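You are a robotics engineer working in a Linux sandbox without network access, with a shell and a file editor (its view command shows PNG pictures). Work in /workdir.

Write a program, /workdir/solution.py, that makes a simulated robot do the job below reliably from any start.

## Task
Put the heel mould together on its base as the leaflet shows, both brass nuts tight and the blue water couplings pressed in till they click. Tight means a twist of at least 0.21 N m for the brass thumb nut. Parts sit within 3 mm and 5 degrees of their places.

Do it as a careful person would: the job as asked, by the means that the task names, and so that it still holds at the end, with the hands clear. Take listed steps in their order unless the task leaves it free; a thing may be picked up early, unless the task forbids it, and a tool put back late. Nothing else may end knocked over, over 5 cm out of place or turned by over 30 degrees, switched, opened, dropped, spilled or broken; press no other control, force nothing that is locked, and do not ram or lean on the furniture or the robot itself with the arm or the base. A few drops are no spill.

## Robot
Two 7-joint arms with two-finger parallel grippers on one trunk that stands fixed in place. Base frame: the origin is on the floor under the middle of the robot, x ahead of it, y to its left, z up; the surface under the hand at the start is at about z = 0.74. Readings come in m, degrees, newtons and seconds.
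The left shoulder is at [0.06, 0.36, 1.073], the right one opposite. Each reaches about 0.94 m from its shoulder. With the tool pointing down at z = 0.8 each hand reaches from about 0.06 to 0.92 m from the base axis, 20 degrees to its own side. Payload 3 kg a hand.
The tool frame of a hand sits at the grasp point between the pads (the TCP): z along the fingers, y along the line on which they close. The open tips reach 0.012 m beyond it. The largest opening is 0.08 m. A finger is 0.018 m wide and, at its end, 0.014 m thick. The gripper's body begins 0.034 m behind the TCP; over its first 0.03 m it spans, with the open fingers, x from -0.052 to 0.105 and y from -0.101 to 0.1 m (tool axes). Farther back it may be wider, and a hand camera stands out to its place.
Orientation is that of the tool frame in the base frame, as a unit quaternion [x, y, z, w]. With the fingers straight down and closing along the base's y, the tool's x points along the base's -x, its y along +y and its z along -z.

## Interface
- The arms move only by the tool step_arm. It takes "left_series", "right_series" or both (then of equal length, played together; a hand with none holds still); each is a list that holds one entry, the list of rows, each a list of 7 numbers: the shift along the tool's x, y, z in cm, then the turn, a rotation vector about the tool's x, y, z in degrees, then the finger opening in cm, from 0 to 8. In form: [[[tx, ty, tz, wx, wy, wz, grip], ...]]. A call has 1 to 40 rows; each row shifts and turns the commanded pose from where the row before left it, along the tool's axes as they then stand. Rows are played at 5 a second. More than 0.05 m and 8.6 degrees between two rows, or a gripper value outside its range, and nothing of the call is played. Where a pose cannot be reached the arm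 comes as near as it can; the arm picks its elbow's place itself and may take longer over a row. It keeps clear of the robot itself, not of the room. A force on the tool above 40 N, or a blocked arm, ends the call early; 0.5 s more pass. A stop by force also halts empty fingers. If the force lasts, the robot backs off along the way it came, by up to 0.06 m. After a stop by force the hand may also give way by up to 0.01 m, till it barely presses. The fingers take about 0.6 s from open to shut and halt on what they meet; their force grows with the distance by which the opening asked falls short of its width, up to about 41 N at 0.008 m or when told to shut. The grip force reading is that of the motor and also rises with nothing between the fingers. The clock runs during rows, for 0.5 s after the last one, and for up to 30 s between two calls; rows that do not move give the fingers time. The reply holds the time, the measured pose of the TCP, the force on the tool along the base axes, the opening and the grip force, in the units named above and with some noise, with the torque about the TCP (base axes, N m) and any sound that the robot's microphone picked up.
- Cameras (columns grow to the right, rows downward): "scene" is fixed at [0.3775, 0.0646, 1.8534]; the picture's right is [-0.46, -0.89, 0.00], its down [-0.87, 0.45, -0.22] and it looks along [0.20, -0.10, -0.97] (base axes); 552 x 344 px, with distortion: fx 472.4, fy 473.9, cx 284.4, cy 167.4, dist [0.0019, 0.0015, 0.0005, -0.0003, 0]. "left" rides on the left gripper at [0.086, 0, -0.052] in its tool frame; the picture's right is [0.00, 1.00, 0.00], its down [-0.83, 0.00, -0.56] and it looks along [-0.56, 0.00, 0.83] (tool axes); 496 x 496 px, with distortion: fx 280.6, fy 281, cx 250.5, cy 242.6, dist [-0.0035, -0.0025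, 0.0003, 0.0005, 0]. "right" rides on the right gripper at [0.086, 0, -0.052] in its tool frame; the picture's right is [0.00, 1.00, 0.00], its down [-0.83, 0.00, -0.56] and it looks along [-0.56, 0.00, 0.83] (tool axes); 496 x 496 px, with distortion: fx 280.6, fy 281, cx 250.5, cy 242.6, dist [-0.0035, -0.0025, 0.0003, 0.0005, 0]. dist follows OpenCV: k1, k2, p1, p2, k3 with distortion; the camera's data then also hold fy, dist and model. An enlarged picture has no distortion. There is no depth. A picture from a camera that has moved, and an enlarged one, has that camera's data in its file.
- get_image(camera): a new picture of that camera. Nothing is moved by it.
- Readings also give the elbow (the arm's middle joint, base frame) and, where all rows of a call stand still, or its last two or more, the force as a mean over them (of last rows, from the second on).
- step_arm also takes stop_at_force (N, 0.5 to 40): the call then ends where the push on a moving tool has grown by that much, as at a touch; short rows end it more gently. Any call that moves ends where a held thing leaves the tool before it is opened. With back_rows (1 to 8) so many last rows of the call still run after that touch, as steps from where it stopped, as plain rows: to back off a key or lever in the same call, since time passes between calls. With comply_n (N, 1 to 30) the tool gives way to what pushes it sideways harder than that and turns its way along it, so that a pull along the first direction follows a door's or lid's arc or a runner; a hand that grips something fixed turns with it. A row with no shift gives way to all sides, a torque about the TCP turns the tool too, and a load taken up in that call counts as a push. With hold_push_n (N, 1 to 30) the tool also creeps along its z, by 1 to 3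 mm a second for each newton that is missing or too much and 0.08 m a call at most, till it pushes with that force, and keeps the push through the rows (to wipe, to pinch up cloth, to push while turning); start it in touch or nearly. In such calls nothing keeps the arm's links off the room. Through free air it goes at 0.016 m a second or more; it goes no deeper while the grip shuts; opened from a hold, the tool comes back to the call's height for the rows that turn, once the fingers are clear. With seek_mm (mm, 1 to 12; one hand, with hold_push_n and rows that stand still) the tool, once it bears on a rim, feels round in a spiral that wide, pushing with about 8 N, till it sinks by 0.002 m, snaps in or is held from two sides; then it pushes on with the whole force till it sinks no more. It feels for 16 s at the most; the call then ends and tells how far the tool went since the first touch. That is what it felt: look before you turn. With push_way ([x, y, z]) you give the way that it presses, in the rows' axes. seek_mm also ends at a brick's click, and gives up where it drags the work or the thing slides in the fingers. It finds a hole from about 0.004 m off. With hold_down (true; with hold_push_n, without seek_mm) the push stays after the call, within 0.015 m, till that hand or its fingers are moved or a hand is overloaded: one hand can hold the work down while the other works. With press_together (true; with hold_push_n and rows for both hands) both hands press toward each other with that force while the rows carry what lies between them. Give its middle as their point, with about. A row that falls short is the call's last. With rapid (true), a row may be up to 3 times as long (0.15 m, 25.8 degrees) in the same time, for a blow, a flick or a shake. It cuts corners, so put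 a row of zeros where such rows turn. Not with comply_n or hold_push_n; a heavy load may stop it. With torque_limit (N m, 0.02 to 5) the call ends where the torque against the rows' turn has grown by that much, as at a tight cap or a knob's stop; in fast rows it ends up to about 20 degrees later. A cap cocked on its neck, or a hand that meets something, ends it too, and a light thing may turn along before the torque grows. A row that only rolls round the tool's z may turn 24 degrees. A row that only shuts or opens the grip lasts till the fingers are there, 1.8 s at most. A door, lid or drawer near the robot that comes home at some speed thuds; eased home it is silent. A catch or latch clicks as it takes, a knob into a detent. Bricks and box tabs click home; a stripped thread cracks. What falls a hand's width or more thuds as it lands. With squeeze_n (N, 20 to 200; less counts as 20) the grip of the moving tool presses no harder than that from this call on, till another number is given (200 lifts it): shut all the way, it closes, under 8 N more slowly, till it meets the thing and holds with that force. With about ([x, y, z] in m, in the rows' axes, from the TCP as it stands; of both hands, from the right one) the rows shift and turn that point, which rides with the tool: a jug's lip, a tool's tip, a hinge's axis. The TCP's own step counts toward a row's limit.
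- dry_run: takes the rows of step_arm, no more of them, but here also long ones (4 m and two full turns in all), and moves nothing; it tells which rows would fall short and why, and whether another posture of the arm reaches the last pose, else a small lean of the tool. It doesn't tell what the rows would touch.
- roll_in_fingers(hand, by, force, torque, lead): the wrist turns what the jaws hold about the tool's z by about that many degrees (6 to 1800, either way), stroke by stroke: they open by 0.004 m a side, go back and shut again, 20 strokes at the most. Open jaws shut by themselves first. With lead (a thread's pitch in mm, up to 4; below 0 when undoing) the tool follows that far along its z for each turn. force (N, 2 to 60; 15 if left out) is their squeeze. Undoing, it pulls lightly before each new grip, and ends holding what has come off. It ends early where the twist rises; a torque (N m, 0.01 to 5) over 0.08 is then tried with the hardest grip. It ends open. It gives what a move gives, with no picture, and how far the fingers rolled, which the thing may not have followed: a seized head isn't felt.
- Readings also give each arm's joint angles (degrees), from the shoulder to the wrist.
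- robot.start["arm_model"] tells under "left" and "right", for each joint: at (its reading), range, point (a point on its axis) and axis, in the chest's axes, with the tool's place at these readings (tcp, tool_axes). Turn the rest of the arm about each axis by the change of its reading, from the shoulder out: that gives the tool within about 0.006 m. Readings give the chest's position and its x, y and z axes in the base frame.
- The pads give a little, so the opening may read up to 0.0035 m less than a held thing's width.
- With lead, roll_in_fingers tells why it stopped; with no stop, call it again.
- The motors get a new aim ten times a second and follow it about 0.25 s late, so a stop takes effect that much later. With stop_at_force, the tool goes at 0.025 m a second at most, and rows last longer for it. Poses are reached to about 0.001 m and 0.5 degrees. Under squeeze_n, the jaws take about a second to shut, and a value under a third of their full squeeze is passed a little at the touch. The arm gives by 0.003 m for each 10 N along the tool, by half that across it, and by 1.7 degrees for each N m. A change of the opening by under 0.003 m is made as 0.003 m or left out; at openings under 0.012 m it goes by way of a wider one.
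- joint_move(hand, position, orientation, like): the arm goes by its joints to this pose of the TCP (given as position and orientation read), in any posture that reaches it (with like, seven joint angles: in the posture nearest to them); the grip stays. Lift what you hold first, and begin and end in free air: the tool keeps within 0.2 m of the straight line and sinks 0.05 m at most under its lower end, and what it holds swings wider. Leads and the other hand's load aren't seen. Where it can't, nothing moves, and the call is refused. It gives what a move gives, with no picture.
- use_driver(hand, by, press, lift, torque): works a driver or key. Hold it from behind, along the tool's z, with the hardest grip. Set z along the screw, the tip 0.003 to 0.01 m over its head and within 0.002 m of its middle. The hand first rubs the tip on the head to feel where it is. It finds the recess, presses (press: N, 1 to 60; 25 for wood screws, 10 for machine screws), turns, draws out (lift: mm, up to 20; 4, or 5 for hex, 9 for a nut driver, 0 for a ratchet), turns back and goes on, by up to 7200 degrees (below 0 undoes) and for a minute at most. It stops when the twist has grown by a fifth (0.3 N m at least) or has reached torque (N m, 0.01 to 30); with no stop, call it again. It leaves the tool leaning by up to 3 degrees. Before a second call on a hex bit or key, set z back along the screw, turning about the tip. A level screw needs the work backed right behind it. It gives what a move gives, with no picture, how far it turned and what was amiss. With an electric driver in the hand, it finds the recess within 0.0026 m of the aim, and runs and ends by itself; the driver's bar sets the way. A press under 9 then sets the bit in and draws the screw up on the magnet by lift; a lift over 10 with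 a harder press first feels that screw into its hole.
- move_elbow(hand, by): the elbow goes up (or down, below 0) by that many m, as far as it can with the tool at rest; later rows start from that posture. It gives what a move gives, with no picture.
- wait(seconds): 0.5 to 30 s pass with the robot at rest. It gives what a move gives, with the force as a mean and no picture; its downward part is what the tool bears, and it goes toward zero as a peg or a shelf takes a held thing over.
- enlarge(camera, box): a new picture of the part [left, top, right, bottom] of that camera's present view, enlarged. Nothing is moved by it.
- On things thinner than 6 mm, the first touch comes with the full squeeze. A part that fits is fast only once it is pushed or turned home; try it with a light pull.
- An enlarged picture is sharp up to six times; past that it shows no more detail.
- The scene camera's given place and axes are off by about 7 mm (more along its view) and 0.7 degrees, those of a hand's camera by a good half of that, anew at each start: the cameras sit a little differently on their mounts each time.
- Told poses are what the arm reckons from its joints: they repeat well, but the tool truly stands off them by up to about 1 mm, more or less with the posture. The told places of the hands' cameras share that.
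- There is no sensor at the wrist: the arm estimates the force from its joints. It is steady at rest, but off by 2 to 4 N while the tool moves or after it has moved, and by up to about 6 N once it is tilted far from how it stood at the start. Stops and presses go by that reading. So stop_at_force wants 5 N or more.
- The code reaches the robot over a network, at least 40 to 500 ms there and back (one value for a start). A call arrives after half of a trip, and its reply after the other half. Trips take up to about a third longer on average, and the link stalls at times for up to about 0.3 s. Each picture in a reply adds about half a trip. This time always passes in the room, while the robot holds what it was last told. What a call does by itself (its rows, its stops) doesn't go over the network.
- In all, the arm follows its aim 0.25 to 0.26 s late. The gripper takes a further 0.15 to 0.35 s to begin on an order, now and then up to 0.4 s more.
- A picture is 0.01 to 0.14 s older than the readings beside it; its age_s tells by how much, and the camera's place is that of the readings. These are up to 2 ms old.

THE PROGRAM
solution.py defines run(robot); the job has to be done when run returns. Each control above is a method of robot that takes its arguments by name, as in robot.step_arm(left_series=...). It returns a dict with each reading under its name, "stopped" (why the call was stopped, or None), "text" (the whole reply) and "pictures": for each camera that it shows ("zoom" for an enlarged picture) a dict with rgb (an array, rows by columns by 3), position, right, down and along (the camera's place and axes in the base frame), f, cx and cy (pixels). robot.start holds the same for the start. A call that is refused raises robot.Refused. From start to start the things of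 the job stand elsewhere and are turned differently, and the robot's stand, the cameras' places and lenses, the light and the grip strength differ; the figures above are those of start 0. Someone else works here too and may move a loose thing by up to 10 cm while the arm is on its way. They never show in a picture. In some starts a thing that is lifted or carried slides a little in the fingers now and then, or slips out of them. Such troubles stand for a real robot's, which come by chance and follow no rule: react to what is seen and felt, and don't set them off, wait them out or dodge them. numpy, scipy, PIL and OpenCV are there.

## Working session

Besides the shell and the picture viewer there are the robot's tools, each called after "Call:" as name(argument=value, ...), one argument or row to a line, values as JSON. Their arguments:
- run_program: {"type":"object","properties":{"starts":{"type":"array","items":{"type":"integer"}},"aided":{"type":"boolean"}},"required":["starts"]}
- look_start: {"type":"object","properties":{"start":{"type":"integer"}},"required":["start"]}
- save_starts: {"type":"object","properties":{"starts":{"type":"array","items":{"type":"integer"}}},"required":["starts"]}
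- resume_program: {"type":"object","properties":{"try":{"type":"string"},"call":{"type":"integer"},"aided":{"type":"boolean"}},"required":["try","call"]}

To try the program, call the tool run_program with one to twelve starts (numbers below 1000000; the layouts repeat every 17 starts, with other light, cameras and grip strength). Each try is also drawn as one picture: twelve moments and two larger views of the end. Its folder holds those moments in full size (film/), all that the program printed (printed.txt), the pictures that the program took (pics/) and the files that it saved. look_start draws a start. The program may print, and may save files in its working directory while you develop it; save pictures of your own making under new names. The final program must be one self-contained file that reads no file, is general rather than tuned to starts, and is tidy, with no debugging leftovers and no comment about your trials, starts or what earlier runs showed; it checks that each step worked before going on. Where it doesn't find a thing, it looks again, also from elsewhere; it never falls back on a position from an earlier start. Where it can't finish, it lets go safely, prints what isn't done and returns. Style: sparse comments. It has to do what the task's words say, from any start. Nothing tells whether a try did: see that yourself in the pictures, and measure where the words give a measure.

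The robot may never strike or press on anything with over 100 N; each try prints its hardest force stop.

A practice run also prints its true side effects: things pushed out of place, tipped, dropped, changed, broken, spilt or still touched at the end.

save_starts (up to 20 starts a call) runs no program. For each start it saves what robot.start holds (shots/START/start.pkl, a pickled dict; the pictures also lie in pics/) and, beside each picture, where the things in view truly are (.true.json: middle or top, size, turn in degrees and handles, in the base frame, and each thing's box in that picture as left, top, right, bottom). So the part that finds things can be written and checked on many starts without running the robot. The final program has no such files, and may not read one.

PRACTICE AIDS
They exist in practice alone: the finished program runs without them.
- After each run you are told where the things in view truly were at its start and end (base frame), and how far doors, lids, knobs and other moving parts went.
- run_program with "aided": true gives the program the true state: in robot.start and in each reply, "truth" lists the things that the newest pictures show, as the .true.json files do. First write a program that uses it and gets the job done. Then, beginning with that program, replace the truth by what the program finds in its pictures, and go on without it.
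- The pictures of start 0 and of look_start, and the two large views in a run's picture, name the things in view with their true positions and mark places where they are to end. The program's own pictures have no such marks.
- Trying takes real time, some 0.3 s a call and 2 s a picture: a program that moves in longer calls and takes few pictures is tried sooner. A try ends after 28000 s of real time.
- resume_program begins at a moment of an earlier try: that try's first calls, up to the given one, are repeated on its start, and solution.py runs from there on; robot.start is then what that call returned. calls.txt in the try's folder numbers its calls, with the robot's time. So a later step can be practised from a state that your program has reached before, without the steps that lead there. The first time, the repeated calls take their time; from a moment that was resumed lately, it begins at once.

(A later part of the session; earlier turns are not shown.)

```bash
cd /workdir && cat src/f_plan.py
```

```text
PAD = np.array([0, 0, 3.3 * MM])
LEANS = (0, *(k * lean for lean in (8, 15, 20, 25, 30, 35, 40, 43, 46, 50, 55, 60) for k in (1, -1)))
SKEWS = (0, -12, 12, -23, 23, -34, 34)
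ROOM = 7 * MM
PLATE_LINE = 0.095
Goal = collections.namedtuple('Goal', 'cost pose settled slot')
Grips = collections.namedtuple('Grips', 'least arm pose opening R p cost')
Move = collections.namedtuple('Move', 'cost thing arm grasp held opening goal')
Pull = collections.namedtuple('Pull', 'cost arm opening start end')


def hand_cloud():
    """Points on the shut fingers and on the rest of the hand."""
    clouds = []
    for i, piece in enumerate(hand_pieces(0)):
        pitch, hull = (3 if i in (0, 2) else 5 if i < 8 else 14) * MM, ConvexHull(piece)
        points = []
        for triangle in piece[hull.simplices[hull.equations[:, 2] > -0.5]]:
            n = int(np.linalg.norm(triangle - np.roll(triangle, 1, 0), axis=1).max() / pitch * 1.5) + 1
            points.append(np.array([(a, b, n - a - b) for a in range(n + 1) for b in range(n + 1 - a)]) / n @ triangle)
        points = np.vstack(points)
        clouds.append(np.vstack([piece[hull.vertices], points[np.unique(np.round(points / pitch), axis=0, return_index=True)[1]]]))
    return np.vstack(clouds[:4]), np.vstack(clouds[4:])


FINGERS, PALM = hand_cloud()


def fingers(*openings):
    return np.vstack([FINGERS + np.outer(np.sign(FINGERS[:, 1] + 1e-6 * (np.arange(len(FINGERS)) - len(FINGERS) / 2)), Y) * opening / 2
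                      for opening in openings])


def stacked(poses):
    return np.array([pose.R for pose in poses]), np.array([pose.p for pose in poses])


def floors(points, R, p, relief, margins):
    """For many poses of a cloud: how low each can come from above, for each margin (mm) around the things."""
    _, first, back = np.unique(np.round(np.c_[R[:, :, :2].reshape(-1, 6) * 200, p[:, :2] / (0.5 * MM)]).astype(int), axis=0,
                               return_index=True, return_inverse=True)
    points, found = points.astype(np.float32), []
    for i in np.array_split(first, len(first) // 40 + 1):
        cloud = points @ np.swapaxes(R[i], 1, 2).astype(np.float32) + (p[i] * (1, 1, 0)).astype(np.float32)[:, None]
        cells = relief.cells(cloud)
        found.append(np.transpose([(relief.grown(m)[cells] - cloud[..., 2]).max(1, initial=-1) for m in margins]))
    return TABLE + np.vstack(found)[back.ravel()]


def crowding(points, R, p, relief, cost):
    """Adds to the cost of each pose how close the cloud comes to things; inf where it does not pass."""
    cost = cost.copy()
    for cloud in points[::12], points:
        alive = np.flatnonzero(cost < np.inf)
        if len(alive):
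            tight = floors(cloud, R[alive], p[alive], relief, (1, 3, 6)) > p[alive, 2:] - 1.3 * MM
            cost[alive] += np.where(tight[:, 0], np.inf, tight[:, 1:] @ (1.0, 0.4) * (cloud is points))
    return cost


def headroom(forearm, relief):
    return np.minimum(relief.gap(forearm, 28) - 0.058, relief.gap(forearm, 52) - 0.03).min(-1)


def reach_cost(arm, R, p, relief):
    cost, forearm = arm.posture(R, p)
    return np.where(headroom(forearm, relief) < 0, np.inf, cost)


def closing_ways(shape, pose):
    """Directions, level or nearly, in which the jaws might close on the part."""
    axis = pose.R[:, 2]
    if shape.period:
        ways = [*pose.R.T, *-pose.R.T]
    elif abs(axis[2]) > 0.99:
        ways = [level(degrees) for degrees in range(0, 360, 15)]
    else:
        ways = [turn(axis, degrees) @ unit(np.cross(axis, Z)) for degrees in range(0, 360, 15)]
        ways += [level(heading(axis) + degrees) for degrees in range(0, 360, 15) if degrees % 180 != 90 and shape.radius < 0.022]
    return [way for way in ways if abs(way[2]) < 0.35]


@functools.lru_cache(500)
def pad_places(shape, attitude_):
    """For a part in this attitude, its centre at the origin and the jaws closing along y: the width, and rows of
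    a lean, a place of the pads and a cost. A small part with no faces square to the jaws is simply pinched."""
    R = np.reshape(attitude_, (3, 3))
    skin, normals, extra = (shape.skin - shape.centre) @ R.T, shape.normals @ R[1], 0
    along, rows, full = skin[:, 1], [], None
    faces = [skin[(k * along > (k * along).max() - 0.8 * MM) & (k * normals > 0.98) & (np.abs(skin[:, 0]) < 0.05)] for k in (1, -1)]
    if not min(map(len, faces)):
        faces, extra = [grid(*[(-2 * MM, 0, 2 * MM)] * 3)], 4
    if np.ptp(along) > 0.062 or extra and shape.radius > 0.022:
        return 0, np.zeros((0, 5))
    lo, hi = np.vstack(faces).min(0), np.vstack(faces).max(0)
    offsets = np.arange(-13, 14) * 3 * MM
    pads = grid(offsets[(offsets > lo[0] - 5 * MM) & (offsets < hi[0] + 5 * MM)], [(along.max() + along.min()) / 2],
                np.arange(hi[2] + 8 * MM, max(lo[2] - 4 * MM, hi[2] - 0.04), -1.5 * MM))
    for lean in LEANS:
        borne = np.min([(np.abs((face - pads[:, None]) @ attitude(0, lean)[:, ::2]) < 7.8 * MM).all(2).sum(1) for face in faces], 0)
        full = full or max(1, 0.85 * borne.max())
        cost = extra + 2 * (1 - np.minimum(borne / full, 1)) + abs(lean) / 25 + 0.5 * (lean != 0) + np.abs(pads[:, 0]) / shape.play
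        rows.append(np.c_[np.full(len(pads), lean), pads, cost][borne > 0.3 * full])
    return np.ptp(along), np.vstack(rows)


def holds(shape, pose):
    """Tool poses that hold the part, with their costs, by the width that they close on."""
    found = collections.defaultdict(list)
    for way in closing_ways(shape, pose):
        across = unit(np.cross(way, Z))
        frame = Pose(np.c_[across, way, np.cross(across, way)], pose(shape.centre))
        R = frame.R.T @ pose.R
        width, rows = pad_places(shape, tuple(np.round(R if shape.period else swing(Z, R[:, 2]), 3).ravel() + 0.0))
        if len(rows):
            R = frame.R @ Rotation.from_rotvec(np.outer(np.radians(rows[:, 0]), Y)).as_matrix() @ DOWN
            found[round(width / 0.002) * 0.002].append((R, frame(rows[:, 1:4]) - R @ PAD, rows[:, 4] + 3 * abs(way[2])))
    return {width: [np.concatenate(column) for column in zip(*groups)] for width, groups in found.items()}


def tippings(shape, R, axis):
    """Turns about a level axis after which the part can be let go: the turn, that at which it settles, and a cost."""
    degrees, hull = np.arange(-200, 201), (shape.hull - shape.centre) @ R.T
    height = -(np.outer(np.cos(np.radians(degrees)), hull @ Z) + np.outer(np.sin(np.radians(degrees)), hull @ np.cross(Z, axis))).min(1)
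    bends = np.diff(np.sign(np.diff(height)))
    crests = np.r_[-200, degrees[1:-1][bends < 0], 200]
    for rest in degrees[1:-1][(bends > 0) & (np.abs(degrees[1:-1]) < 135) & (np.abs(degrees[1:-1]) > 5)]:
        toward = (rest - crests) * np.sign(rest)
        for short in (0, 8, 14, 20, 28):
            if short == 0 or short < toward[toward > 0].min() - 9:
                yield rest - np.sign(rest) * short, rest, short / 12 + 6 * (np.abs(toward).min() < 11)


class Planner:
    def __init__(self, bench, arms):
        self.bench, self.arms, self.failed = bench, arms, []

    def grudge(self, R, p):
        """The cost of being near tool poses that have failed."""
        return sum(penalty * (np.linalg.norm(p - pose.p, axis=1) < 0.02) * ramp((R * pose.R).sum((1, 2)), 2.8, 2.98)
                   for pose, penalty in self.failed)

    def grips(self, thing, without=(), suits=None, skews=(0,)):
        """Batches of ways to take a thing, the likeliest first. Jaws that come at a skew turn a block square as they shut,
        which gains reach but does only for moving it about."""
        shape, lying, batches = thing.shape, squared(thing.shape, thing.pose), []
        around, including = self.bench.relief(thing, *without), self.bench.relief(*without)
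        for skew in skews:
            pose = lying.turned(turn(Z, skew), lying(shape.centre))
            for width, (R, p, cost) in holds(shape, pose).items():
                face = np.ptp(pose(shape.skin) @ unit(np.cross(R[0, :, 1], Z)))
                opening = max(width, np.ptp(lying(shape.skin) @ R[0, :, 1])) + ROOM
                keep = suits(np.swapaxes(R, 1, 2) @ pose.R) if suits else np.ones(len(R), bool)
                if keep.any() and opening < OPEN and abs(skew) < 0.56 * heading((width, face)):
                    R, p, cost = R[keep], p[keep], cost[keep] + self.grudge(R[keep], p[keep]) + abs(skew) / 10
                    for arm in self.arms:
                        total = cost + reach_cost(arm, R, p, including)
                        order = np.argsort(total, kind='stable')[:(total < np.inf).sum()]
                        batches += [(Grips(total[i[0]], arm, pose, opening, R[i], p[i], total[i]), width)
                                    for i in np.split(order, 150 * 2 ** np.arange(10)) if len(i)]
        for grips, width in sorted(batches, key=lambda batch: batch[0].least):
            cost = crowding(fingers(grips.opening, width), grips.R, grips.p, around, grips.cost)
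            cost = crowding(PALM, grips.R, grips.p, including, cost)
            yield grips._replace(R=grips.R[cost < np.inf], p=grips.p[cost < np.inf], cost=cost[cost < np.inf])

    def moves(self, thing, goals, batches):
        """For each goal that the thing can be taken to in one grip, the best such move; the best of all comes first."""
        if not goals:
            return []
        relief, found = self.bench.relief(thing), {}
        (goal_R, goal_p), extra = stacked([goal.pose for goal in goals]), np.array([goal.cost for goal in goals])
        for least, arm, pose, opening, R, p, cost in batches:
            if found and least > min(move.cost for move in found.values()) - extra.min():
                break
            turns = goal_R @ pose.R.T
            z, y = (turns[:, 2] @ R[:, :, k].T for k in (2, 1))
            to, by = np.nonzero((z < -0.48) & (np.abs(y) < 0.36))
            if len(to):
                width = np.ptp(pose(thing.shape.skin) @ R[0, :, 1])
                there = turns[to] @ R[by], np.einsum('nij,nj->ni', turns[to], p[by] - pose.p) + goal_p[to]
                total = cost[by] + extra[to] + reach_cost(arm, *there, relief) + self.grudge(*there) + 0.4 * ramp(there[0][:, 0, 0], -1, 1)
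                total = crowding(PALM, *there, relief, crowding(fingers(width + 5 * MM, width), *there, relief, total))
                order = np.argsort(total)[:(total < np.inf).sum()]
                for i in order[np.unique(to[order], return_index=True)[1]]:
                    if to[i] not in found or total[i] < found[to[i]].cost:
                        grasp = Pose(R[by[i]], p[by[i]])
                        found[to[i]] = Move(total[i], thing, arm, grasp, grasp.inv() @ pose, opening, goals[to[i]])
        return sorted(found.values(), key=lambda move: move.cost)

    def into(self, thing, slots):
        """Moves that take a thing straight to one of the slots."""
        goals = [Goal(0.25 * short, pose.shifted(short * MM * Z), pose, slot) for slot in slots
                 for pose in thing.shape.copies(self.bench.place_of(slot)) for short in slot.shorts]
        most = np.cos(np.radians(1 if thing.shape is NUT else 61))
        return self.moves(thing, goals, self.grips(thing, suits=lambda held: (-held[:, 2, 2] > most) & (np.abs(held[:, 1, 2]) < 0.1)))

    def spots(self, thing, most):
        """Roomy places on the table within easy reach, with their costs."""
        rim = self.bench.rim
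        room = cv2.distanceTransform((self.bench.relief(thing).map[::2, ::2] == 0).astype(np.uint8), cv2.DIST_L2, 5) * CELL
        x, y = np.indices(room.shape) * CELL + np.reshape(Relief.LOW, (2, 1, 1))
        merit = np.minimum(room, 0.13) / 0.03 - np.hypot((x - 0.45) / 0.14, y / 0.2) ** 2 - 3 * ramp(rim, 0.12, 0.04)
        merit = ((merit + 20) * (rim > 0.04) * (room > min(thing.shape.radius, 0.03) + 0.02)).astype(np.float32)
        found = []
        while len(found) < most and merit.max() > 0:
            cell = np.unravel_index(merit.argmax(), merit.shape)
            found.append((np.array([x[cell], y[cell]]), (24.4 - merit[cell]) / 2))
            merit[np.hypot(x - x[cell], y - y[cell]) < 0.06] = 0
        return found

    def free_places(self, thing, turns, most):
        """Goals on free parts of the table. turns: the attitude in which it is let go, that in which it settles, and a cost."""
        shape, goals = thing.shape, []
        for (spot, price), (R, settled, cost) in itertools.product(self.spots(thing, most), turns):
            for yaw in range(0, 360, 15 if len(turns) < 9 else 45):
                goals.append(Goal(price + cost, *(shape.resting(turn(Z, yaw) @ each, spot, TABLE) for each in (R, settled)), None))
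        if not goals:
            return []
        R, p = stacked([goal.pose for goal in goals])
        close = floors(shape.skin[:300], R, p, self.bench.relief(thing), (12, 30, 50)) > p[:, 2:] + 2 * MM
        return [goal._replace(cost=goal.cost + 1.5 * near.sum()) for goal, near in zip(goals, close)
                if not near[0] and self.bench.top[cell_of(goal.pose(shape.skin[:60]))].all()]

    def resting_places(self, thing):
        """Those where it lies as it does now; if it is tilted, in one of the two nearest ways of resting."""
        R = squared(thing.shape, thing.pose).R
        rests = laid(thing.shape, R)
        turns = [(rests[0], rests[0], 0)]
        if angle(rests[0][2], R[2]) > 5:
            turns = [(rest, rest, 1 - rest[2, 2]) for rest in rests[:1 if thing.shape is PLATE else 2]] + [(R, rests[0], 8)]
        return self.free_places(thing, turns, 12 if thing.shape is PLATE else 5)

    def aside(self, thing):
        goals = self.resting_places(thing)
        moves = self.moves(thing, goals, self.grips(thing))
        if thing.shape in (CAVITY, LOCK) and (not moves or moves[0].cost > 8):
            moves = self.moves(thing, goals, self.grips(thing, skews=SKEWS))
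        return moves

    def tipped(self, thing):
        """Moves onto the table after which a thing stands more nearly upright."""
        shape, pose = thing.shape, squared(thing.shape, thing.pose)
        ways = [way for way in closing_ways(shape, pose) if 0 <= heading(way) + 1 < 180 and abs(way @ pose.R[:, 2]) + abs(way[2]) < 0.05]
        turns = [(turn(way, at) @ pose.R, turn(way, rest) @ pose.R, cost) for way in ways
                 for at, rest, cost in tippings(shape, pose.R, way) if (turn(way, rest) @ pose.R)[2, 2] > pose.R[2, 2] + 0.5]
        return self.moves(thing, self.free_places(thing, turns, 3), self.grips(thing))

    def unloading(self, move, held):
        """Moves that put down the part in the hand: where it came from if it stood firm there, or on a free spot."""
        thing = move.thing
        back = Goal(0 if lies_flat(thing.shape, thing.pose) or thing.pose.R[2, 2] > 0.99 else 12, thing.pose, thing.pose, None)
        grips = Grips(0, move.arm, thing.pose, move.opening, *stacked([thing.pose @ held.inv()]), np.zeros(1))
        return self.moves(thing, [back] + self.resting_places(thing), [grips]) or [move._replace(goal=back)]

    def by_way_of_table(self, thing, slots):
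        """Moves onto the table from where the thing can be taken to a slot, or else is more nearly upright or can be tipped so."""
        start, found, lying = thing.pose, [], thing.pose.R[2, 2] < 0.9
        for moves in self.tipped(thing) if lying else [], self.aside(thing):
            tried, good = set(), 0
            for move in sorted(moves, key=lambda move: move.cost - 2 * move.goal.settled.R[2, 2]):
                settled = move.goal.settled
                key = (*np.round(settled(thing.shape.middle)[:2], 2), *np.round(1.5 * settled.R[:, 2]))
                if key not in tried and len(tried) < (8 if found else 20) and good < 3:
                    tried.add(key)
                    thing.pose = settled
                    onward = self.into(thing, slots)
                    if onward or settled.R[2, 2] > start.R[2, 2] + 0.4 or lying and not found and self.tipped(thing):
                        found.append(move._replace(cost=move.cost + (onward[0].cost if onward else 50 - 20 * settled.R[2, 2])))
                    thing.pose, good = start, good + bool(onward)
        return sorted(found, key=lambda move: move.cost)

    def can_take(self, thing, without=()):
        return any(len(grips.cost) for grips in self.grips(thing, without, skews=SKEWS if thing.shape in (CAVITY, LOCK) else (0,)))

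    def drags(self, thing):
        """Ways to draw a part out of a tight place, with the shut fingertips pressed on its top."""
        skin, around = thing.pose(thing.shape.skin), self.bench.relief(thing)
        room = cv2.distanceTransform((around.map < (thing.height + 3) * MM).astype(np.uint8), cv2.DIST_L2, 5)
        ways = square(32, 2)
        along = np.array([room[around.cells(skin[:200] + share * ways[:, None])] for share in np.linspace(0, 1, 7)]).clip(0, 30)
        gain = along[-1].min(1) + along[-1].mean(1) - along[0].min() - along[0].mean() - np.linalg.norm(ways, axis=1) / 0.02
        gain[((along == 0).mean(2) > (along[0] == 0).mean() + 0.02).any(0)] = 0
        way, crest = ways[gain.argmax()], skin[skin[:, 2] > skin[:, 2].max() - MM]
        crest = crest[np.linalg.norm(crest - crest.mean(0), axis=1).argmin()]
        starts = [Pose(R, crest - R @ tip) for R in map(attitude, range(0, 360, 15)) for tip in grid((-6, 0, 6), range(-9, 10, 3), [12]) * MM]
        (R, p), found = stacked(starts), []
        for arm in self.arms if gain.max() > 1.5 else ():
            cost = reach_cost(arm, R, p, around) + (p - crest) @ unit(way) / 0.01
            for share in (0, 0.5, 1):
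                cost = crowding(np.vstack([fingers(0), PALM]), R, p + share * way, around, cost)
            found += [Pull(cost[i], arm, 0, starts[i], starts[i].shifted(way - 3 * MM * Z)) for i in np.flatnonzero(cost < np.inf)]
        return sorted(found, key=lambda pull: pull.cost)

    def pulls(self, plate):
        """Ways to draw the plate toward the base, with fingers behind its edge or behind one of its rings."""
        base, found = self.bench.base.pose, []
        pose = base.inv() @ PLATE.nearest(plate.pose, base)
        around, including = self.bench.relief(plate), self.bench.relief()
        hooks = [(OPEN, 0.026, 3 * MM, 12 * MM, np.arange(-6, 7) * 0.015), (0, 0.026, 3 * MM, 12 * MM, np.arange(-8, 9) * 0.015),
                 (0, 0.009, 15 * MM, 19 * MM, np.array([-PORT_Y, PORT_Y]) * MM)]

        def behind(along):
            return pose((0, along, 0))[0] - PLATE_LINE
        for (opening, catch, low, high, places), yaw, lean in itertools.product(hooks, (0, 180), LEANS):
            R, tips, stops, cost = attitude(yaw, lean), fingers(opening), [], []
            height = low - (tips @ R[2]).min()
            x = PLATE_LINE + catch - (tips @ R[0])[tips @ R[2] + height < high].min()
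            for along in places:
                feet = along + np.array([-1, 1]) * (opening / 2 + 7 * MM)
                if abs(along) < opening / 2 - 5 * MM:
                    stop, gain = 0, behind(0) + abs(behind(feet[0]) - behind(feet[1]))
                else:
                    inner, gain = min(feet, key=abs), min((behind(np.sign(along) * 0.143) + 0.014) / 2, behind(0))
                    stop = behind(inner) - gain * (1 + abs(inner) / 0.143)
                back = max(map(behind, feet)) + 5 * MM
                stops.append([(x + way, pose((0, along, 0))[1], height) for way in (back, (back + stop) / 2, stop)])
                cost.append(abs(lean) / 25 + abs(along) / 0.05 + (opening == 0) + low / 0.005 - gain / 0.005 if gain > 3 * MM else np.inf)
            stops, Rs, sink = base(stops), np.tile(base.R @ R, (len(stops), 1, 1)), -3.5 * MM * (low > 0.01) * Z
            for arm in self.arms:
                total = np.array(cost)
                for i, relief in enumerate((including, around, around)):
                    total = total + reach_cost(arm, Rs, stops[:, i], relief) * (i == 0 or 1e-9)
                    total = crowding(np.vstack([tips, PALM]), Rs, stops[:, i], relief, total)
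                found += [Pull(total[i], arm, opening, Pose(Rs[i], stops[i, 0] + sink), Pose(Rs[i], stops[i, 2] + sink))
                          for i in np.flatnonzero(total < np.inf)]
        return sorted(found, key=lambda pull: pull.cost)
```

```bash
cd /workdir && cat src/g_work.py
```

```text
HAND = np.vstack([PALM, fingers(0, OPEN / 2, OPEN)])
TOUCH = 10
GIVE = 0.22 * MM


class Mover:
    """Moves the hands over the table and looks at things."""

    def __init__(self, bench, arms):
        self.bench, self.arms = bench, arms
        self.move = self.held = None

    @property
    def berth(self):
        """A missing part may lie on top of anything, so an empty hand keeps that much higher."""
        return 0.045 * bool(self.bench.missing() and not self.held)

    def routes(self, arm, start, target, load=None, but=()):
        """Ways over everything from one pose to another, straight or by the near side of the table; the best first."""
        relief, found = self.bench.relief(*but, least=0.05), []
        cloud = HAND if load is None else np.vstack([HAND, load])
        inward = [Pose(end.R, np.clip(end.p, (0.47, -0.45, 0), (0.5, 0.45, 9))) for end in (start, target)]
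        for via in ([], inward[:1], inward[1:], inward):
            ends = [start, *via, target]
            R, p = stacked([start] + [pose for a, b in zip(ends, ends[1:]) for pose in arm.between(a, b, 0.012, 5)])
            lowest = floors(cloud, R, p, relief, (10,)).max() + 0.012 + self.berth
            for floor in lowest + 0.02 * np.arange(8):
                cost, forearm = arm.posture(R, np.maximum(p, (-9, -9, floor)))
                if headroom(forearm, relief).min() > 0:
                    break
            cost = floor - self.berth - TABLE + 0.04 * len(via) + 0.3 * (cost.max() == np.inf)
            stops = [Pose(end.R, np.maximum(end.p, (-9, -9, floor))) for end in ends] + [target]
            if cost < 0.2 and not via:
                yield stops
            else:
                found.append((cost, stops))
        yield from (stops for _, stops in sorted(found, key=lambda pair: pair[0]))

    def over(self, pose, least=0.06, cloud=HAND):
        """The pose raised till the hand is clear of everything, however wide it opens."""
        floor = floors(cloud, *stacked([pose]), self.bench.relief(), (10,))[0, 0]
        return Pose(pose.R, (*pose.p[:2], max(pose.p[2] + least, floor + 0.012)))

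    def intrusion(self, pose, opening, *but):
        """How far short of the pose the hand would be stopped, coming from above."""
        return floors(np.vstack([PALM, fingers(opening)]), *stacked([pose]), self.bench.relief(*but), (0,))[0, 0] - pose.p[2]

    def load(self, arm):
        return self.held(self.move.thing.shape.skin[:500]) if self.held and self.move.arm is arm else None

    def fly(self, arm, target):
        """Moves the hand over everything to a pose; gives whether it got there."""
        if self.load(arm) is None and arm.grip < OPEN:
            self.drive(arm, self.over(arm.aim, 0), step=0.01)
            arm.grip = OPEN
        for stops in self.routes(arm, arm.aim, target, self.load(arm)):
            if arm.can(*stops):
                self.drive(arm, *[stop for stop in stops[:-1] for _ in range(3)], target, target)
                note_arm(arm)
                return np.linalg.norm(arm.pose.p - target.p) < 0.01 and np.linalg.norm(rotvec(arm.pose.R @ target.R.T)) < 0.07
        return False

    def park(self, arm):
        """Brings the hand home, and the arm back to an easy posture, which it loses over many moves."""
        arrived = np.linalg.norm(arm.pose.p - arm.home.p) < 0.02 or self.fly(arm, arm.home)
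        if not arrived:
            self.drive(arm, Pose(arm.aim.R, np.maximum(arm.aim.p, (-9, -9, arm.home.p[2]))))
        if not arrived or arm.is_wound:
            note('  unwind', arm.side, arrived, arm.swivel, arm.read('joint angles').round())
            arm.unwind()
            self.check_hold(arm.state['stopped'])

    def travel(self, arm, target):
        for each in sorted(self.arms, key=lambda each: each is arm):
            if each is not arm or arm.is_wound and not self.held:
                self.park(each)
        if not self.fly(arm, target):
            self.park(arm)
            if not self.fly(arm, target):
                raise Trouble(f'the {arm.side} hand finds no way')
        if arm.swivel > 20:
            note('  elbow', arm.side, arm.swivel)
            arm.act('move_elbow', by=0.3)
            note('  elbow now', arm.swivel, ((arm.pose.p - target.p) / MM).round(1))
            self.check_hold(arm.state['stopped'])

    def drive(self, arm, *stops, **options):
        """A move that may be stopped only by a touch that it feels for; gives whether it was."""
        stopped = arm.go(*stops, **options)['stopped']
        self.check_hold(stopped)
        if stopped and 'stop_at_force' not in options:
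            raise Trouble(f'the {arm.side} hand was {stopped}')
        return bool(stopped)

    def check_hold(self, stopped):
        if stopped and 'as was asked' not in stopped: note('  STOP', stopped, self.move and self.move.arm.width, self.move and self.move.arm.pose.p.round(3), self.move and heard(self.move.arm))
        if self.held and ('left the tool' in str(stopped) or self.move.arm.width < 3 * MM):
            self.bench.leads.append((self.move.arm.pose @ self.held)(self.move.thing.shape.middle))
            self.held = None
            raise Mishap(f'the {self.move.thing.shape.name} slipped out')

    def lower(self, arm, end, past=0.0, force=TOUCH, first=()):
        """Goes down to a pose, or till it touches; gives how far short of it the hand stays."""
        if headroom(arm.forearm + end.p - arm.pose.p, self.bench.relief()) < -4 * MM:
            raise Trouble(f'there is no room for the {arm.side} forearm')
        n = 0 if self.held else int((arm.aim.p[2] - end.p[2] - 0.01) / (5 * MM))
        if n < 2 or not self.drive(arm, end.shifted(0.01 * Z), step=5 * MM, stop_at_force=force):
            self.drive(arm, *first, end.shifted(-past * Z), step=2 * MM, stop_at_force=force)
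        note('  lower', ((arm.pose.p - end.p) / MM).round(1), arm.read('ft_force').round(1), arm.state['stopped'], heard(arm))
        return arm.pose.p[2] - end.p[2]

    def peer(self, point, distance, span, count=2):
        """Pictures of a place from several sides."""
        relief, options, views = self.bench.relief(), [], []
        marks = point + square(span / MM / 4, span / MM / 8)
        marks[:, 2] += np.clip(5 * MM - relief.gap(marks), 0, None)
        for arm in self.arms:
            poses = [arm.aiming(point, distance * k, attitude(yaw, lean))
                     for k in (1, 1.35) for yaw in range(0, 360, 30) for lean in (-12, 4, 20)]
            R, p = stacked(poses)
            low = floors(HAND[::3], R, p, relief, (15,))[:, 0] + max(0.02, 0.01 + self.berth) > p[:, 2]
            for pose, cost in zip(poses, np.where(low, np.inf, reach_cost(arm, R, p, relief))):
                way = pose(arm.lens.p) - point
                hidden = (relief.gap(marks[:, None] + unit(point + way - marks)[:, None] * RAY[10:, None]) < 0).any(1).mean()
                options.append([cost + 6 * hidden + 3 * np.linalg.norm(way) / distance + arm.effort(pose), arm, pose, way])
        for _ in range(count + 4):
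            cost, arm, pose, way = min(options, key=lambda option: option[0])
            if cost == np.inf or len(views) == count:
                break
            for option in options:
                option[0] += 4 * ramp(angle(option[3], way), 50, 5)
            with contextlib.suppress(Trouble):
                self.travel(arm, pose)
                views.append(arm.look(point, span))
        return views

    def close_views(self, shape, point):
        return self.peer(point, 0.17, 2 * shape.radius + 0.07, 3)

    def confirm(self, arm, thing, leeway=1):
        """Fits a thing anew from where the hand hovers, and in doubt from more sides; gives how it has shifted, if only a little."""
        shape, old, hover = thing.shape, squared(thing.shape, thing.pose), arm.aim
        span = 2 * shape.radius + 0.04
        views = [arm.look(thing.middle, span)]
        verdict, pose = self.bench.refit(thing, views)
        shot(views[0], [(shape, pose)], 'confirm')
        note('  confirm', *verdict, *shape.apart(pose, old))
        sure = shape.alike(pose, old) and verdict.edges > 0.6 or lies_flat(shape, pose) and verdict.edges > 0.78
        if shape is not PLATE and (not sure or views[0].find(pose(shape.skin[:100]))[2].mean() < 0.7):
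            views += self.peer(thing.middle, 0.17, span + 0.03)
            verdict, pose = self.bench.refit(thing, views)
            shot(views[-1], [(shape, pose)], 'confirm2')
            note('  confirm again', *verdict, *shape.apart(pose, old))
        if not verdict.firm:
            self.bench.lose(thing)
            raise Mishap(f'the {shape.name} is not where it was')
        thing.pose = shape.nearest(squared(shape, pose), old)
        if not shape.alike(thing.pose, old, leeway):
            raise Mishap(f'the {shape.name} lies otherwise than thought')
        if len(views) > 1:
            self.travel(arm, hover)
        return thing.pose @ old.inv()


class Worker(Mover):
    """Handles single parts and keeps the bench up to date."""

    def take(self, move):
        arm, thing = move.arm, move.thing
        self.travel(arm, self.over(move.grasp))
        grasp, width = self.confirm(arm, thing, 2.4) @ move.grasp, np.ptp(move.held(thing.shape.skin)[:, 1])
        if np.linalg.norm(grasp.p - move.grasp.p) > 2.5 * MM and self.intrusion(grasp, move.opening, thing) > 0:
            raise Mishap(f'the {thing.shape.name} lies too near something else')
        routes = self.routes(arm, grasp, move.goal.pose @ move.held.inv(), move.held(thing.shape.skin[:500]), (thing,))
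        if not any(arm.can(grasp, *stops) for stops in routes):
            raise Trouble('the move is out of reach')
        arm.grip = move.opening
        self.drive(arm, *[self.over(grasp)] * 4)
        if self.lower(arm, grasp) > 2.5 * MM:
            raise Trouble(f'something is in the way of the {thing.shape.name}')
        held = move.held.shifted(((arm.pose.inv() @ grasp @ move.held).p - move.held.p) * (1, 0, 1))
        arm.open(0)
        note('  shut', arm.width / MM, width / MM, arm.read('gripper_force'))
        if not 0.6 * width < arm.width < move.opening - 4 * MM:
            if arm.width < 3 * MM:
                self.bench.doubt(thing)
            arm.open(move.opening)
            raise Trouble(f'the grip on the {thing.shape.name} failed')
        self.bench.things.remove(thing)
        thing.pose, self.move, self.held = arm.pose @ held, move, held
        self.drive(arm, grasp.shifted(0.03 * Z), step=4 * MM)
        if self.bench.rim[cell_of(thing.middle)] < 0.11:
            self.leave_rim(arm)

    def leave_rim(self, arm):
        """Draws the held part inward low over the table, since near the edge a fall would end on the floor."""
        relief, rim, ways = self.bench.relief(), self.bench.rim, []
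        cloud = np.vstack([PALM, fingers(arm.width), self.load(arm)])
        for degrees in range(0, 360, 20):
            R, p = stacked([arm.aim.shifted(far * level(degrees)) for far in np.linspace(0, 0.15, 16)])
            p[:, 2] = max(floors(cloud, R, p, relief, (10,)).max() + 0.01, p[0, 2])
            cost = 1.5 * (p[0, 2] - arm.aim.p[2]) + rim[cell_of(p[0])] - rim[cell_of(p[-1])] + reach_cost(arm, R, p, relief).max() / 200
            ways.append((cost, [Pose(R[0], p[i]) for i in (0, 0, -1)]))
        cost, stops = min(ways, key=lambda way: way[0])
        note('  rim', cost, rim[cell_of(stops[0].p)], rim[cell_of(stops[-1].p)], (stops[0].p[2] - arm.aim.p[2]) / MM)
        if cost < 0 and arm.can(*stops):
            self.drive(arm, *stops, step=0.02)

    def in_hand(self):
        """Sees how the part sits in the fingers; in doubt, against more than one background."""
        arm, shape = self.move.arm, self.move.thing.shape
        tool, start, views = arm.pose, arm.pose @ self.held, []
        for rise in (0, 0.035, 0.08):
            if rise:
                self.drive(arm, *[tool.shifted(rise * (Z - X / 2))] * 3, step=0.02)
            views.append(arm.look((arm.pose @ self.held)(shape.middle), 2 * shape.radius + 0.025))
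            views[-1].told = tool @ arm.pose.inv() @ views[-1].told
            pose = refine(shape, start, views, Relief.BARE, (1, 1, 1, 0.4, 0.6, 0.4), axes=tool.R)
            edges = judge(shape, pose, views, Relief.BARE).edges
            if edges > 0.8:
                break
        else:
            steps, tries = grid(range(-12, 13), [0], range(-12, 13)) @ tool.R.T * MM, []
            for degrees in range(-27, 28, 3):
                turned = start.turned(turn(tool.R[:, 1], degrees), tool(PAD))
                score = scan(shape, turned, steps, views, Relief.BARE, 100) - 5 * np.linalg.norm(steps, axis=1)
                tries.append((score.max() - abs(degrees) / 500, turned.shifted(steps[score.argmax()])))
            for _, rough in sorted(tries, key=lambda t: -t[0])[:4]:
                other = refine(shape, rough, views, Relief.BARE, (2, 1, 2, 0.5, 3, 0.5), axes=tool.R)
                if judge(shape, other, views, Relief.BARE).edges > edges + 0.05:
                    edges, pose = judge(shape, other, views, Relief.BARE).edges, other
        shot(views[-1], [(shape, pose)], 'hand')
        note('  in hand', edges, len(views), ((pose(shape.middle) - start(shape.middle)) @ tool.R / MM).round(1), np.degrees(rotvec(pose.R @ start.R.T) @ tool.R).round(1))
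        if edges > 0.45:
            self.held = tool.inv() @ pose

    def bring(self, shift):
        """Carries the held part to a place near its goal, and checks the hold on the way."""
        arm, goal = self.move.arm, self.move.goal
        self.travel(arm, self.over((goal.pose @ self.held.inv()).shifted(shift), 0, self.load(arm)).shifted(0.035 * Z))
        self.in_hand()
        end = goal.pose @ self.held.inv()
        if self.intrusion(end, arm.width + 2 * MM) > 4 * MM:
            raise Trouble(f'the {self.move.thing.shape.name} has slid too far in the fingers')
        hover = end.shifted(shift)
        self.drive(arm, Pose(hover.R, np.maximum(hover.p, (-9, -9, arm.aim.p[2]))), hover, hover, step=0.014, bend=4)

    def host_shift(self, arm, slot):
        """How far a slot seems to lie from where it is thought to be; the held part's look shares that error."""
        shape, host, view = self.move.thing.shape, self.bench.all(slot.host)[0], arm.view(5, 5, 490, 490)
        for piece in shape.pieces:
            view.cover(view.camera.local((arm.pose @ self.held)(piece)))
        relief = self.bench.solids(host)
        pose = refine(host.shape, host.pose, [view], relief, (1, 1, 0.3, 0.05, 0.05, 0.1), (1.5, 1, 0.6))
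        shot(view, [(host.shape, pose)], 'host')
        note('  host', judge(host.shape, pose, [view], relief).edges, ((pose(slot.local.p) - host.pose(slot.local.p)) / MM).round(1))
        if judge(host.shape, pose, [view], relief).edges > 0.45:
            return pose(slot.local.p) - host.pose(slot.local.p)
        return arm.pose.R[:, 1] * self.held(shape.middle)[1]

    def insert(self):
        """Brings the held part into its slot; gives the tool's pose for the part fully home."""
        arm, goal, slot = self.move.arm, self.move.goal, self.move.goal.slot
        aside = self.bench.all(slot.host)[0].pose.R @ slot.aside
        hover, gate = aside + (slot.entry + 0.012) * Z, (0.017 if aside.any() else slot.entry + 3 * MM) * Z
        for radius in (1.5, 2.5, 1.5):
            self.bring(hover)
            seat = goal.settled.shifted(self.host_shift(arm, slot)) @ self.held.inv()
            self.drive(arm, *[seat.shifted(hover)] * 3, step=5 * MM)
            if self.lower(arm, seat.shifted(aside + gate)) < 2 * MM:
                arm.aim = arm.pose
                if self.feel_in(arm, seat, seat.shifted(gate), radius * MM):
                    if aside.any():
                        snug = Pose(seat.R, (*(seat.p - aside / 2)[:2], arm.pose.p[2] + MM))
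                        self.drive(arm, snug, step=MM, stop_at_force=TOUCH)
                    return seat
            self.drive(arm, Pose(seat.R, (*arm.pose.p[:2], seat.p[2] + hover[2])), step=4 * MM)
        raise Trouble(f'the {slot.name} does not go in')

    def feel_in(self, arm, seat, gate, radius):
        """Lowers the part into its slot; where it catches, pushes harder, then tries all round."""
        goal = self.move.goal
        short = goal.pose.p - goal.settled.p
        enough = max(short[2] + 1.5 * MM, goal.slot.tight)
        self.lower(arm, seat.shifted(short), 1.5 * MM, first=[gate] * 2)
        for degrees in (None, 0, 180, 60, 240, 120, 300):
            high = arm.pose.p[2] - seat.p[2]
            if high < enough:
                return True
            if degrees is None:
                self.lower(arm, seat.shifted(short), 4 * MM, 2 * TOUCH)
            else:
                aim = seat.shifted(radius * level(degrees))
                self.drive(arm, arm.pose.shifted(4 * MM * Z), *[aim.shifted((high + 4 * MM) * Z)] * 2)
                self.lower(arm, aim.shifted(short), 2 * MM, 1.5 * TOUCH)
        return arm.pose.p[2] - seat.p[2] < max(enough, min(goal.slot.entry / 2, 6 * MM))

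    def push(self, arm, force):
        """Presses down till the hand sinks no more. Under load it strays aside and cants the part, so it yields to that force;
        gives how far it has yielded."""
        shifts, snaps = [np.zeros(3)], arm.snaps
        for _ in range(6):
            before = arm.pose.p
            arm.press(force, shifts[-1])
            shifts.append(np.clip(GIVE * arm.read('ft_force'), -2 * MM, 2 * MM) * (1, 1, 0))
            note('  push', ((arm.pose.p - before) / MM).round(1), arm.read('ft_force').round(1), arm.read('moment').round(2), arm.state['stopped'], heard(arm))
            if arm.snaps > snaps or before[2] - arm.pose.p[2] < 0.6 * MM and np.linalg.norm(shifts[-1]) < 0.5 * MM:
                break
        return sum(shifts[:-1])

    def tighten(self, arm, seat):
        """Screws the nut down; it is tight once the twist has stopped the wrist, and at once stops it again."""
        stops = 0
        for _ in range(6):
            reply = arm.act('roll_in_fingers', by=1800, force=60, torque=0.3, lead=1.25)
            note('  roll', ((arm.pose.p - seat.p) / MM).round(1), reply['stopped'], heard(arm), arm.state['clock'])
            stops = stops * (reply['fingers rolled'] < 120) + 1 if 'torque asked' in str(reply['stopped']) else 0
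            if stops == 2:
                break
        arm.grip = arm.width
        return stops == 2

    def set_down(self, goal):
        self.bring(0.04 * Z)
        if self.lower(self.move.arm, goal.pose @ self.held.inv(), 1.5 * MM) > 0.01:
            raise Trouble('the place on the table is not free')
        self.let_go(goal.settled)

    def abandon(self):
        """Puts the held part down on whatever is under it."""
        arm, shape = self.move.arm, self.move.thing.shape
        self.lower(arm, arm.pose.shifted(-height_of(shape, arm.pose @ self.held) * MM * Z))
        self.let_go(arm.pose @ self.held)

    def let_go(self, pose):
        """Opens a little and rises; the part is taken to be at the pose."""
        arm, thing = self.move.arm, self.move.thing
        thing.pose, self.held = pose, None
        self.bench.things.append(thing)
        if arm.grip == 0:
            arm.open(max(arm.width, np.ptp(self.move.held(thing.shape.skin)[:, 1])) + 5 * MM)
        self.withdraw(arm)

    def withdraw(self, arm):
        self.drive(arm, arm.pose.shifted(0.02 * Z), step=4 * MM)
        self.drive(arm, self.over(arm.aim, 0.035))
        arm.open(OPEN)

    def transfer(self, move):
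        arm, thing, goal = move.arm, move.thing, move.goal
        note('==', thing.shape.name, thing.middle.round(3), 'to', goal.slot.name if goal.slot else goal.pose.p.round(3), arm.side, move.cost, desc(move.grasp), '>', desc(goal.pose @ move.held.inv()), 'clock', arm.state['clock'])
        if self.held:
            self.move = move
        else:
            self.take(move)
        if goal.slot is None:
            self.set_down(goal)
            with contextlib.suppress(Trouble):
                self.confirm(arm, thing)
            return
        snaps, seat = arm.snaps, self.insert()
        thing.slot, thing.tries = goal.slot, 0
        if goal.slot.tight and thing.shape is not NUT:
            arm.press(1, -self.push(arm, 25))
            note('  eased', ((arm.pose.p - seat.p) / MM).round(1), arm.read('ft_force').round(1), arm.state['stopped'])
        thing.fast = self.tighten(arm, seat) if thing.shape is NUT else arm.snaps > snaps or thing.shape is not COUPLING
        self.let_go(goal.settled)
        self.inspect(arm, thing)

    def inspect(self, arm, thing):
        """Sees whether a part sits in its slot, and how high; if not, it is noted where it is, or lost."""
        shape, span = thing.shape, 2 * thing.shape.radius + 0.04
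        views = [arm.look(thing.middle, span)]
        edges, pose = self.bench.seating(thing, views)
        if edges < 0.6 or not shape.alike(pose.shifted((thing.pose.p - pose.p) * Z * bool(thing.slot.tight)), thing.pose, 0.8):
            views += self.peer(thing.middle, 0.15 + shape.radius, span)
            edges, pose = self.bench.seating(thing, views)
        off, tilt = pose(shape.middle) - thing.middle, shape.apart(pose, thing.pose)[1]
        thing.high = max(off[2], 0.0)
        thing.done = thing.fast and thing.high < (1.2 if shape is SPRUE and not thing.tries else 2) * MM and tilt < 3.5
        if edges < 0.48:
            self.bench.lose(thing)
            raise Trouble(f'the {thing.slot.name} is not seen in its place')
        if np.linalg.norm(off[:2]) > 2.5 * MM or not (thing.done or thing.slot.tight or thing.tries < 1 and shape is not CAVITY):
            thing.pose, thing.slot, thing.done = pose, None, False
            raise Trouble(f'the {shape.name} does not sit right')

    def secure(self, thing):
        """Screws or presses home a part that is in its slot but not known to be fast."""
        nut, tight, top = thing.shape is NUT, thing.slot.tight, thing.pose((0, 0, thing.shape.hull[:, 2].max()))
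        note('== secure', thing.slot.name, thing.high / MM, thing.tries)
        tip, relief = (0, 0, 0) if nut else (4.5 * MM, 0, 0.012), self.bench.relief(thing)
        seats = [Pose(R, top - R @ tip) for R in map(attitude, range(0, 360, 30))]
        R, p = stacked(seats)
        hindered = np.clip(floors(fingers(0.04 * nut), R, p, relief, (1,))[:, 0] - p[:, 2], 0, None) / MM
        options = [(cost + arm.effort(seat), arm, seat) for arm in self.arms
                   for seat, cost in zip(seats, hindered + reach_cost(arm, R, p, relief))]
        _, arm, seat = min(options, key=lambda option: option[0])
        self.travel(arm, self.over(seat, 0.035 + thing.high))
        thing.tries += 1
        if nut:
            arm.open(0.04)
            self.lower(arm, seat.shifted(thing.high * Z))
            thing.fast = self.tighten(arm, seat)
            self.withdraw(arm)
        elif tight or thing.high > 2 * MM:
            snaps = arm.snaps
            arm.open(0)
            self.lower(arm, seat, 1.5 * MM)
            yielded = self.push(arm, 28 if tight else 15)
            if tight and (arm.pose.p[2] > seat.p[2] + 2 * MM or not thing.fast and arm.snaps == snaps):
                inward = unit((arm.shoulder - seat.p) * (1, 1, 0))
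                self.drive(arm, arm.aim.shifted(7 * MM * (0.22 * inward - Z)), step=MM, stop_at_force=20)
                note('  hard', ((arm.pose.p - seat.p) / MM).round(1), arm.read('ft_force').round(1))
            arm.press(1, -yielded)
            thing.fast = thing.fast or arm.snaps > snaps
            self.withdraw(arm)
        self.inspect(arm, thing)

    def pull(self, thing, pull):
        arm, way = pull.arm, pull.end.p - pull.start.p
        note('== pull', thing.shape.name, thing.middle.round(3), arm.side, pull.opening, desc(pull.start), (way / MM).round(1))
        self.travel(arm, self.over(pull.start))
        self.confirm(arm, thing)
        if not arm.can(pull.start, pull.end, self.over(pull.end)):
            raise Trouble(f'the {thing.shape.name} is out of reach')
        arm.open(pull.opening)
        if self.lower(arm, pull.start) > 3 * MM:
            raise Trouble(f'something is in the way at the {thing.shape.name}')
        thing.pose = thing.pose.shifted(0.75 * way * (1, 1, 0))
        self.bench.lose(thing)
        self.drive(arm, pull.start.shifted(way * Z), pull.end, pull.end, step=4 * MM if thing.shape is PLATE else 2 * MM, stop_at_force=25)
        note('  pulled', ((arm.pose.p - pull.end.p) / MM).round(1), arm.read('ft_force'), arm.state['stopped'])
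        clear = arm.pose.shifted(-2 * MM * unit(way) * (thing.shape is PLATE))
        self.drive(arm, clear, clear, clear.shifted(0.03 * Z), step=4 * MM)
```

```bash
cd /workdir && cat src/h_job.py
```

```text
class Job:
    def __init__(self, robot):
        state = dict(robot.start)
        self.arms = [Arm(robot, state, side) for side in ('left', 'right')]
        self.bench = Bench(self.arms)
        self.planner, self.worker = Planner(self.bench, self.arms), Worker(self.bench, self.arms)

    def halves(self, arm, pose):
        self.worker.travel(arm, pose)
        return [arm.view(5, 30, 295, 320), arm.view(200, 30, 490, 320)]

    def find_base(self):
        views = []
        for x, y in ((0.5, 0), (0.6, 0.2), (0.55, -0.15), (0.42, 0.1)):
            views += self.halves(self.arms[0], Pose(attitude(0, 8), (x, y, TABLE + 0.4)))
            for pose in slabs(views, DARK, 90, 300, 22, np.arange(-45, 46, 2.5), 3):
                pose = settle(BASE, pose, views[-2:], Relief.BARE, 8, (-2, 0, 2), LOOSE)
                if judge(BASE, pose, views[-2:], Relief.BARE, 1).good:
                    return Pose(turn(Z, heading(pose.R[:, 0])), (*pose.p[:2], TABLE))
        raise Trouble('the base is not to be seen')

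    def sweep(self, base, round_base=False):
        """Pictures of the whole table."""
        views = []
        for arm in self.arms:
            k = arm.sign
            for x, y, lean in ((-0.2, 0.1, 14), (-0.18, 0.31, 14), (0, 0.31, 12), (0.15, 0.3, 6), (0.25, 0.3, -2),
                               (0.14, 0.1, 6), (-0.02, 0.1, 14)):
                with contextlib.suppress(Trouble):
                    views += self.halves(arm, arm.aiming(base((x, k * y, 0)), 0.35, attitude(0, lean)))
            for yaw, lean in ((60, 5), (-80, 5), (-170, 15)) if round_base else ():
                with contextlib.suppress(Trouble):
                    self.worker.travel(arm, arm.aiming(base((0, k * 0.04, 0.03)), 0.25, attitude(k * yaw, lean)))
                    views += [arm.look(base((0, k * y, 0.03)), 0.2) for y in (0.09, -0.04)]
        return views

    def comb(self, base):
        """Closer pictures of the table, from several sides."""
        return [view for y in (0.33, 0.11, -0.11, -0.33) for x in (0.2, 0.04, -0.12, -0.28)
                for view in self.worker.peer(base((x, y, 0.02)), 0.25, 0.28)]

    def survey(self):
        bench, base = self.bench, self.find_base()
        views = self.sweep(base, True)
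        bench.map_table(views)
        bench.base = bench.add(BASE, calibrate(views, base))
        bench.add(LEAFLET, settle(LEAFLET, bench.base.pose.shifted(0.193 * X), views, bench.solids(), 30, (-3, 0, 3)))
        bench.find(views)
        bench.map_clutter(views)
        for _ in self.hunch_looks(4, []):
            bench.map_clutter(views)

    def hunch_looks(self, most, followed, lead=None):
        """Close looks where something like a missing part was seen, the nearer to a lead the sooner."""
        bench = self.bench
        for _ in range(most):
            hunches = [(merit - (0 if lead is None else np.linalg.norm(point - lead) / 0.1), shape, point)
                       for merit, shape, point in bench.hunches
                       if shape in bench.missing() and all(np.linalg.norm((point - old)[:2]) > 0.02 for old in followed)]
            if hunches:
                _, shape, point = max(hunches, key=lambda hunch: hunch[0])
                note('hunch', shape.name, point.round(3), _)
                followed.append(point)
                views = self.worker.close_views(shape, point)
                bench.find(views)
                yield
                if shape in bench.missing() and views:
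                    bench.find_kind(shape, views, 2, [point[:2]])
                    yield

    def base_looks(self, shape, lead):
        """Close looks at the mould, where a part may have fallen into its slot or hardly shows by its colour."""
        bench, base = self.bench, self.bench.base.pose
        for y in sorted((-0.1, 0, 0.1), key=lambda y: np.linalg.norm(base((0, y, 0)) - lead)):
            views = self.worker.peer(base((0, y, 0.05)), 0.22, 0.19, 3)
            bench.review(views)
            for slot in self.empty(self.step()):
                if slot.shape in bench.missing() and abs(slot.local.p[1] - y) < 0.06:
                    bench.find_in_socket(slot.shape, bench.place_of(slot), views, 0.55)
                    yield
            bench.find(views)
            yield
            if shape in (PIN, SEAT, PILLAR) and views:
                bench.find_kind(shape, views, 2, base(grid((-0.036, 0, 0.036), y + np.array((-0.034, 0, 0.034)), [0]))[:, :2])
                yield

    def looks(self, shape, lead, rounds):
        """Looks for a part, first where it was last seen, then all over the table; yields after each."""
        bench, base, followed = self.bench, self.bench.base.pose, []
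        for n in range(rounds):
            bench.update(self.sweep(base) if n % 2 else self.comb(base) if n else self.worker.peer(lead, 0.27, 0.32))
            yield
            if n == (0 if bench.by_mould(lead) else 1) and PLATE not in bench.missing():
                yield from self.base_looks(shape, lead)
            yield from self.hunch_looks(4 if n else 1, followed, lead)

    def search(self, shape, needed=True):
        """A part that is not needed yet is sought less long; it may turn up when other things are moved."""
        bench, known = self.bench, list(self.bench.things)
        lead = np.r_[bench.leads[-1][:2], TABLE + 0.02] if bench.leads else bench.base.pose.p
        bench.leads, bench.sought_at, bench.hunches = [], [lead[:2]], []
        for _ in self.looks(shape, lead, 5 if needed else 2):
            for thing in bench.loose():
                if thing not in known and thing.shape is not PLATE:
                    known.append(thing)
                    bench.verify(thing, self.worker.close_views(thing.shape, thing.middle))
            if shape not in bench.missing() or bench.riders(bench.base):
                if bench.by_mould(lead) and not bench.missing():
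                    bench.review(self.worker.peer(lead, 0.27, 0.32))
                return
        if needed:
            raise Halt(f'the {shape.name} is not to be found')

    def persist(self, done, step, tries):
        """Repeats a step till it is done, whatever goes wrong in it."""
        for _ in range(tries):
            if done():
                return
            try:
                self.unload() if self.worker.held else step()
            except Trouble as trouble:
                print('Retrying:', trouble)
            checkpoint(self)
        if not done():
            raise Halt('too many tries')

    def carry(self, moves):
        move = moves[0]
        try:
            self.worker.transfer(move)
        except Mishap:
            self.planner.failed.append((move.grasp, 0.5))
            raise
        except Trouble:
            self.planner.failed += [(move.grasp, 3), (move.goal.pose @ move.held.inv(), 2)]
            raise

    def unload(self):
        self.carry(self.planner.unloading(self.worker.move, self.worker.held))

    def put_aside(self, thing, depth=0):
        """One move toward getting a thing onto a free part of the table."""
        riders = self.bench.riders(thing)
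        if riders:
            return self.put_aside(riders[0], depth)
        moves = self.planner.aside(thing)
        self.carry(moves) if moves else self.make_room(thing, depth)

    def make_room(self, thing, depth=0):
        near = sorted((t for t in self.bench.loose() if t is not thing), key=lambda t: np.linalg.norm(t.middle - thing.middle))[:5]
        for group in [[t] for t in near] + [near[:n] for n in range(2, len(near) + 1)]:
            if depth < 2 and self.planner.can_take(thing, group):
                return self.put_aside(group[0], depth + 1)
        drags = self.planner.drags(thing)
        if drags:
            return self.worker.pull(thing, drags[0])
        self.bench.doubt(thing)
        raise Trouble(f'no grip is found on the {thing.shape.name}')

    def plate_is_near(self):
        return any(self.bench.base.pose.local(p.middle)[0] < 0 and lies_flat(PLATE, p.pose) for p in self.bench.all(PLATE))

    def fetch_plate(self):
        """Once the blocks stand, there is no room for a hand between them and the leaflet."""
        bench = self.bench
        if not bench.all(PLATE):
            return self.search(PLATE)
        plate = bench.all(PLATE)[0]
        centre = bench.base.pose.local(plate.middle)
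        hindering = bench.riders(plate)
        moves = [] if hindering else self.planner.aside(plate)
        if moves:
            return self.carry(moves)
        for thing in bench.loose():
            x, y, _ = bench.base.pose.local(thing.middle)
            if thing is not plate and 0.04 < x < centre[0] and abs(y - centre[1]) < 0.15 + thing.shape.radius:
                hindering.append(thing)
        if hindering:
            return self.put_aside(hindering[0])
        pulls = self.planner.pulls(plate)
        self.worker.pull(plate, pulls[0]) if pulls else self.make_room(plate)

    def empty(self, slots, tries=3):
        """The slots that are not done, but for those whose part has been given so many tries to make it fast."""
        filled = [thing.slot for thing in self.bench.things if thing.done or thing.tries >= tries]
        return [slot for slot in slots if slot not in filled]

    def step(self):
        """The first step of the leaflet that is not done."""
        return next((step for step in STEPS if self.empty(step)), [])

    def fill(self):
        """One move toward doing that step."""
        bench, slots = self.bench, self.empty(self.step())
        shape = slots[0].shape
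        for thing in bench.things:
            if thing.slot in slots:
                return self.worker.secure(thing)
        loose, strays = [thing for thing in bench.loose() if thing.shape is shape], bench.riders(bench.base)
        if not loose + strays or bench.leads and bench.missing():
            return self.search(shape if shape in bench.missing() else bench.missing()[0], not loose)
        for thing, slot in itertools.product(loose, slots):
            if shape.alike(thing.pose, bench.place_of(slot)) and not thing.tries:
                thing.pose, thing.slot = shape.nearest(bench.place_of(slot), thing.pose), slot
                thing.fast = shape not in (NUT, COUPLING)
                return self.worker.secure(thing)
        free = [thing for thing in loose if not bench.riders(thing)]
        moves = sorted((move for thing in free for move in self.planner.into(thing, slots)[:1]),
                       key=lambda move: move.cost - 8 * (move.thing in strays))
        strays = [thing for thing in strays if not moves or thing is not moves[0].thing]
        if strays:
            return self.put_aside(strays[0])
        for thing in free:
            if not moves or moves[0].cost > 7:
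                moves = sorted(moves + self.planner.by_way_of_table(thing, slots)[:1], key=lambda move: move.cost)
        if moves:
            return self.carry(moves)
        self.make_room(free[0]) if free else self.put_aside(bench.riders(loose[0])[0])

    def assemble(self):
        if not any(thing.slot for thing in self.bench.things):
            self.persist(self.plate_is_near, self.fetch_plate, 25)
        self.persist(lambda: not self.step(), self.fill, 120)

    def finish(self):
        for release in (self.unload, self.unload, self.worker.abandon):
            with contextlib.suppress(Trouble):
                if self.worker.held:
                    release()
        for arm in self.arms:
            with contextlib.suppress(Trouble):
                self.worker.park(arm)
        undone = self.empty([slot for step in STEPS for slot in step], np.inf)
        print('Not done: ' + ', '.join(slot.name for slot in undone) if undone else 'The mould is assembled.')


def run(robot):
    job = Job(robot)
    try:
        job.survey()
        job.assemble()
    except (Trouble, Halt) as trouble:
        print('Giving up:', trouble)
    job.finish()
```

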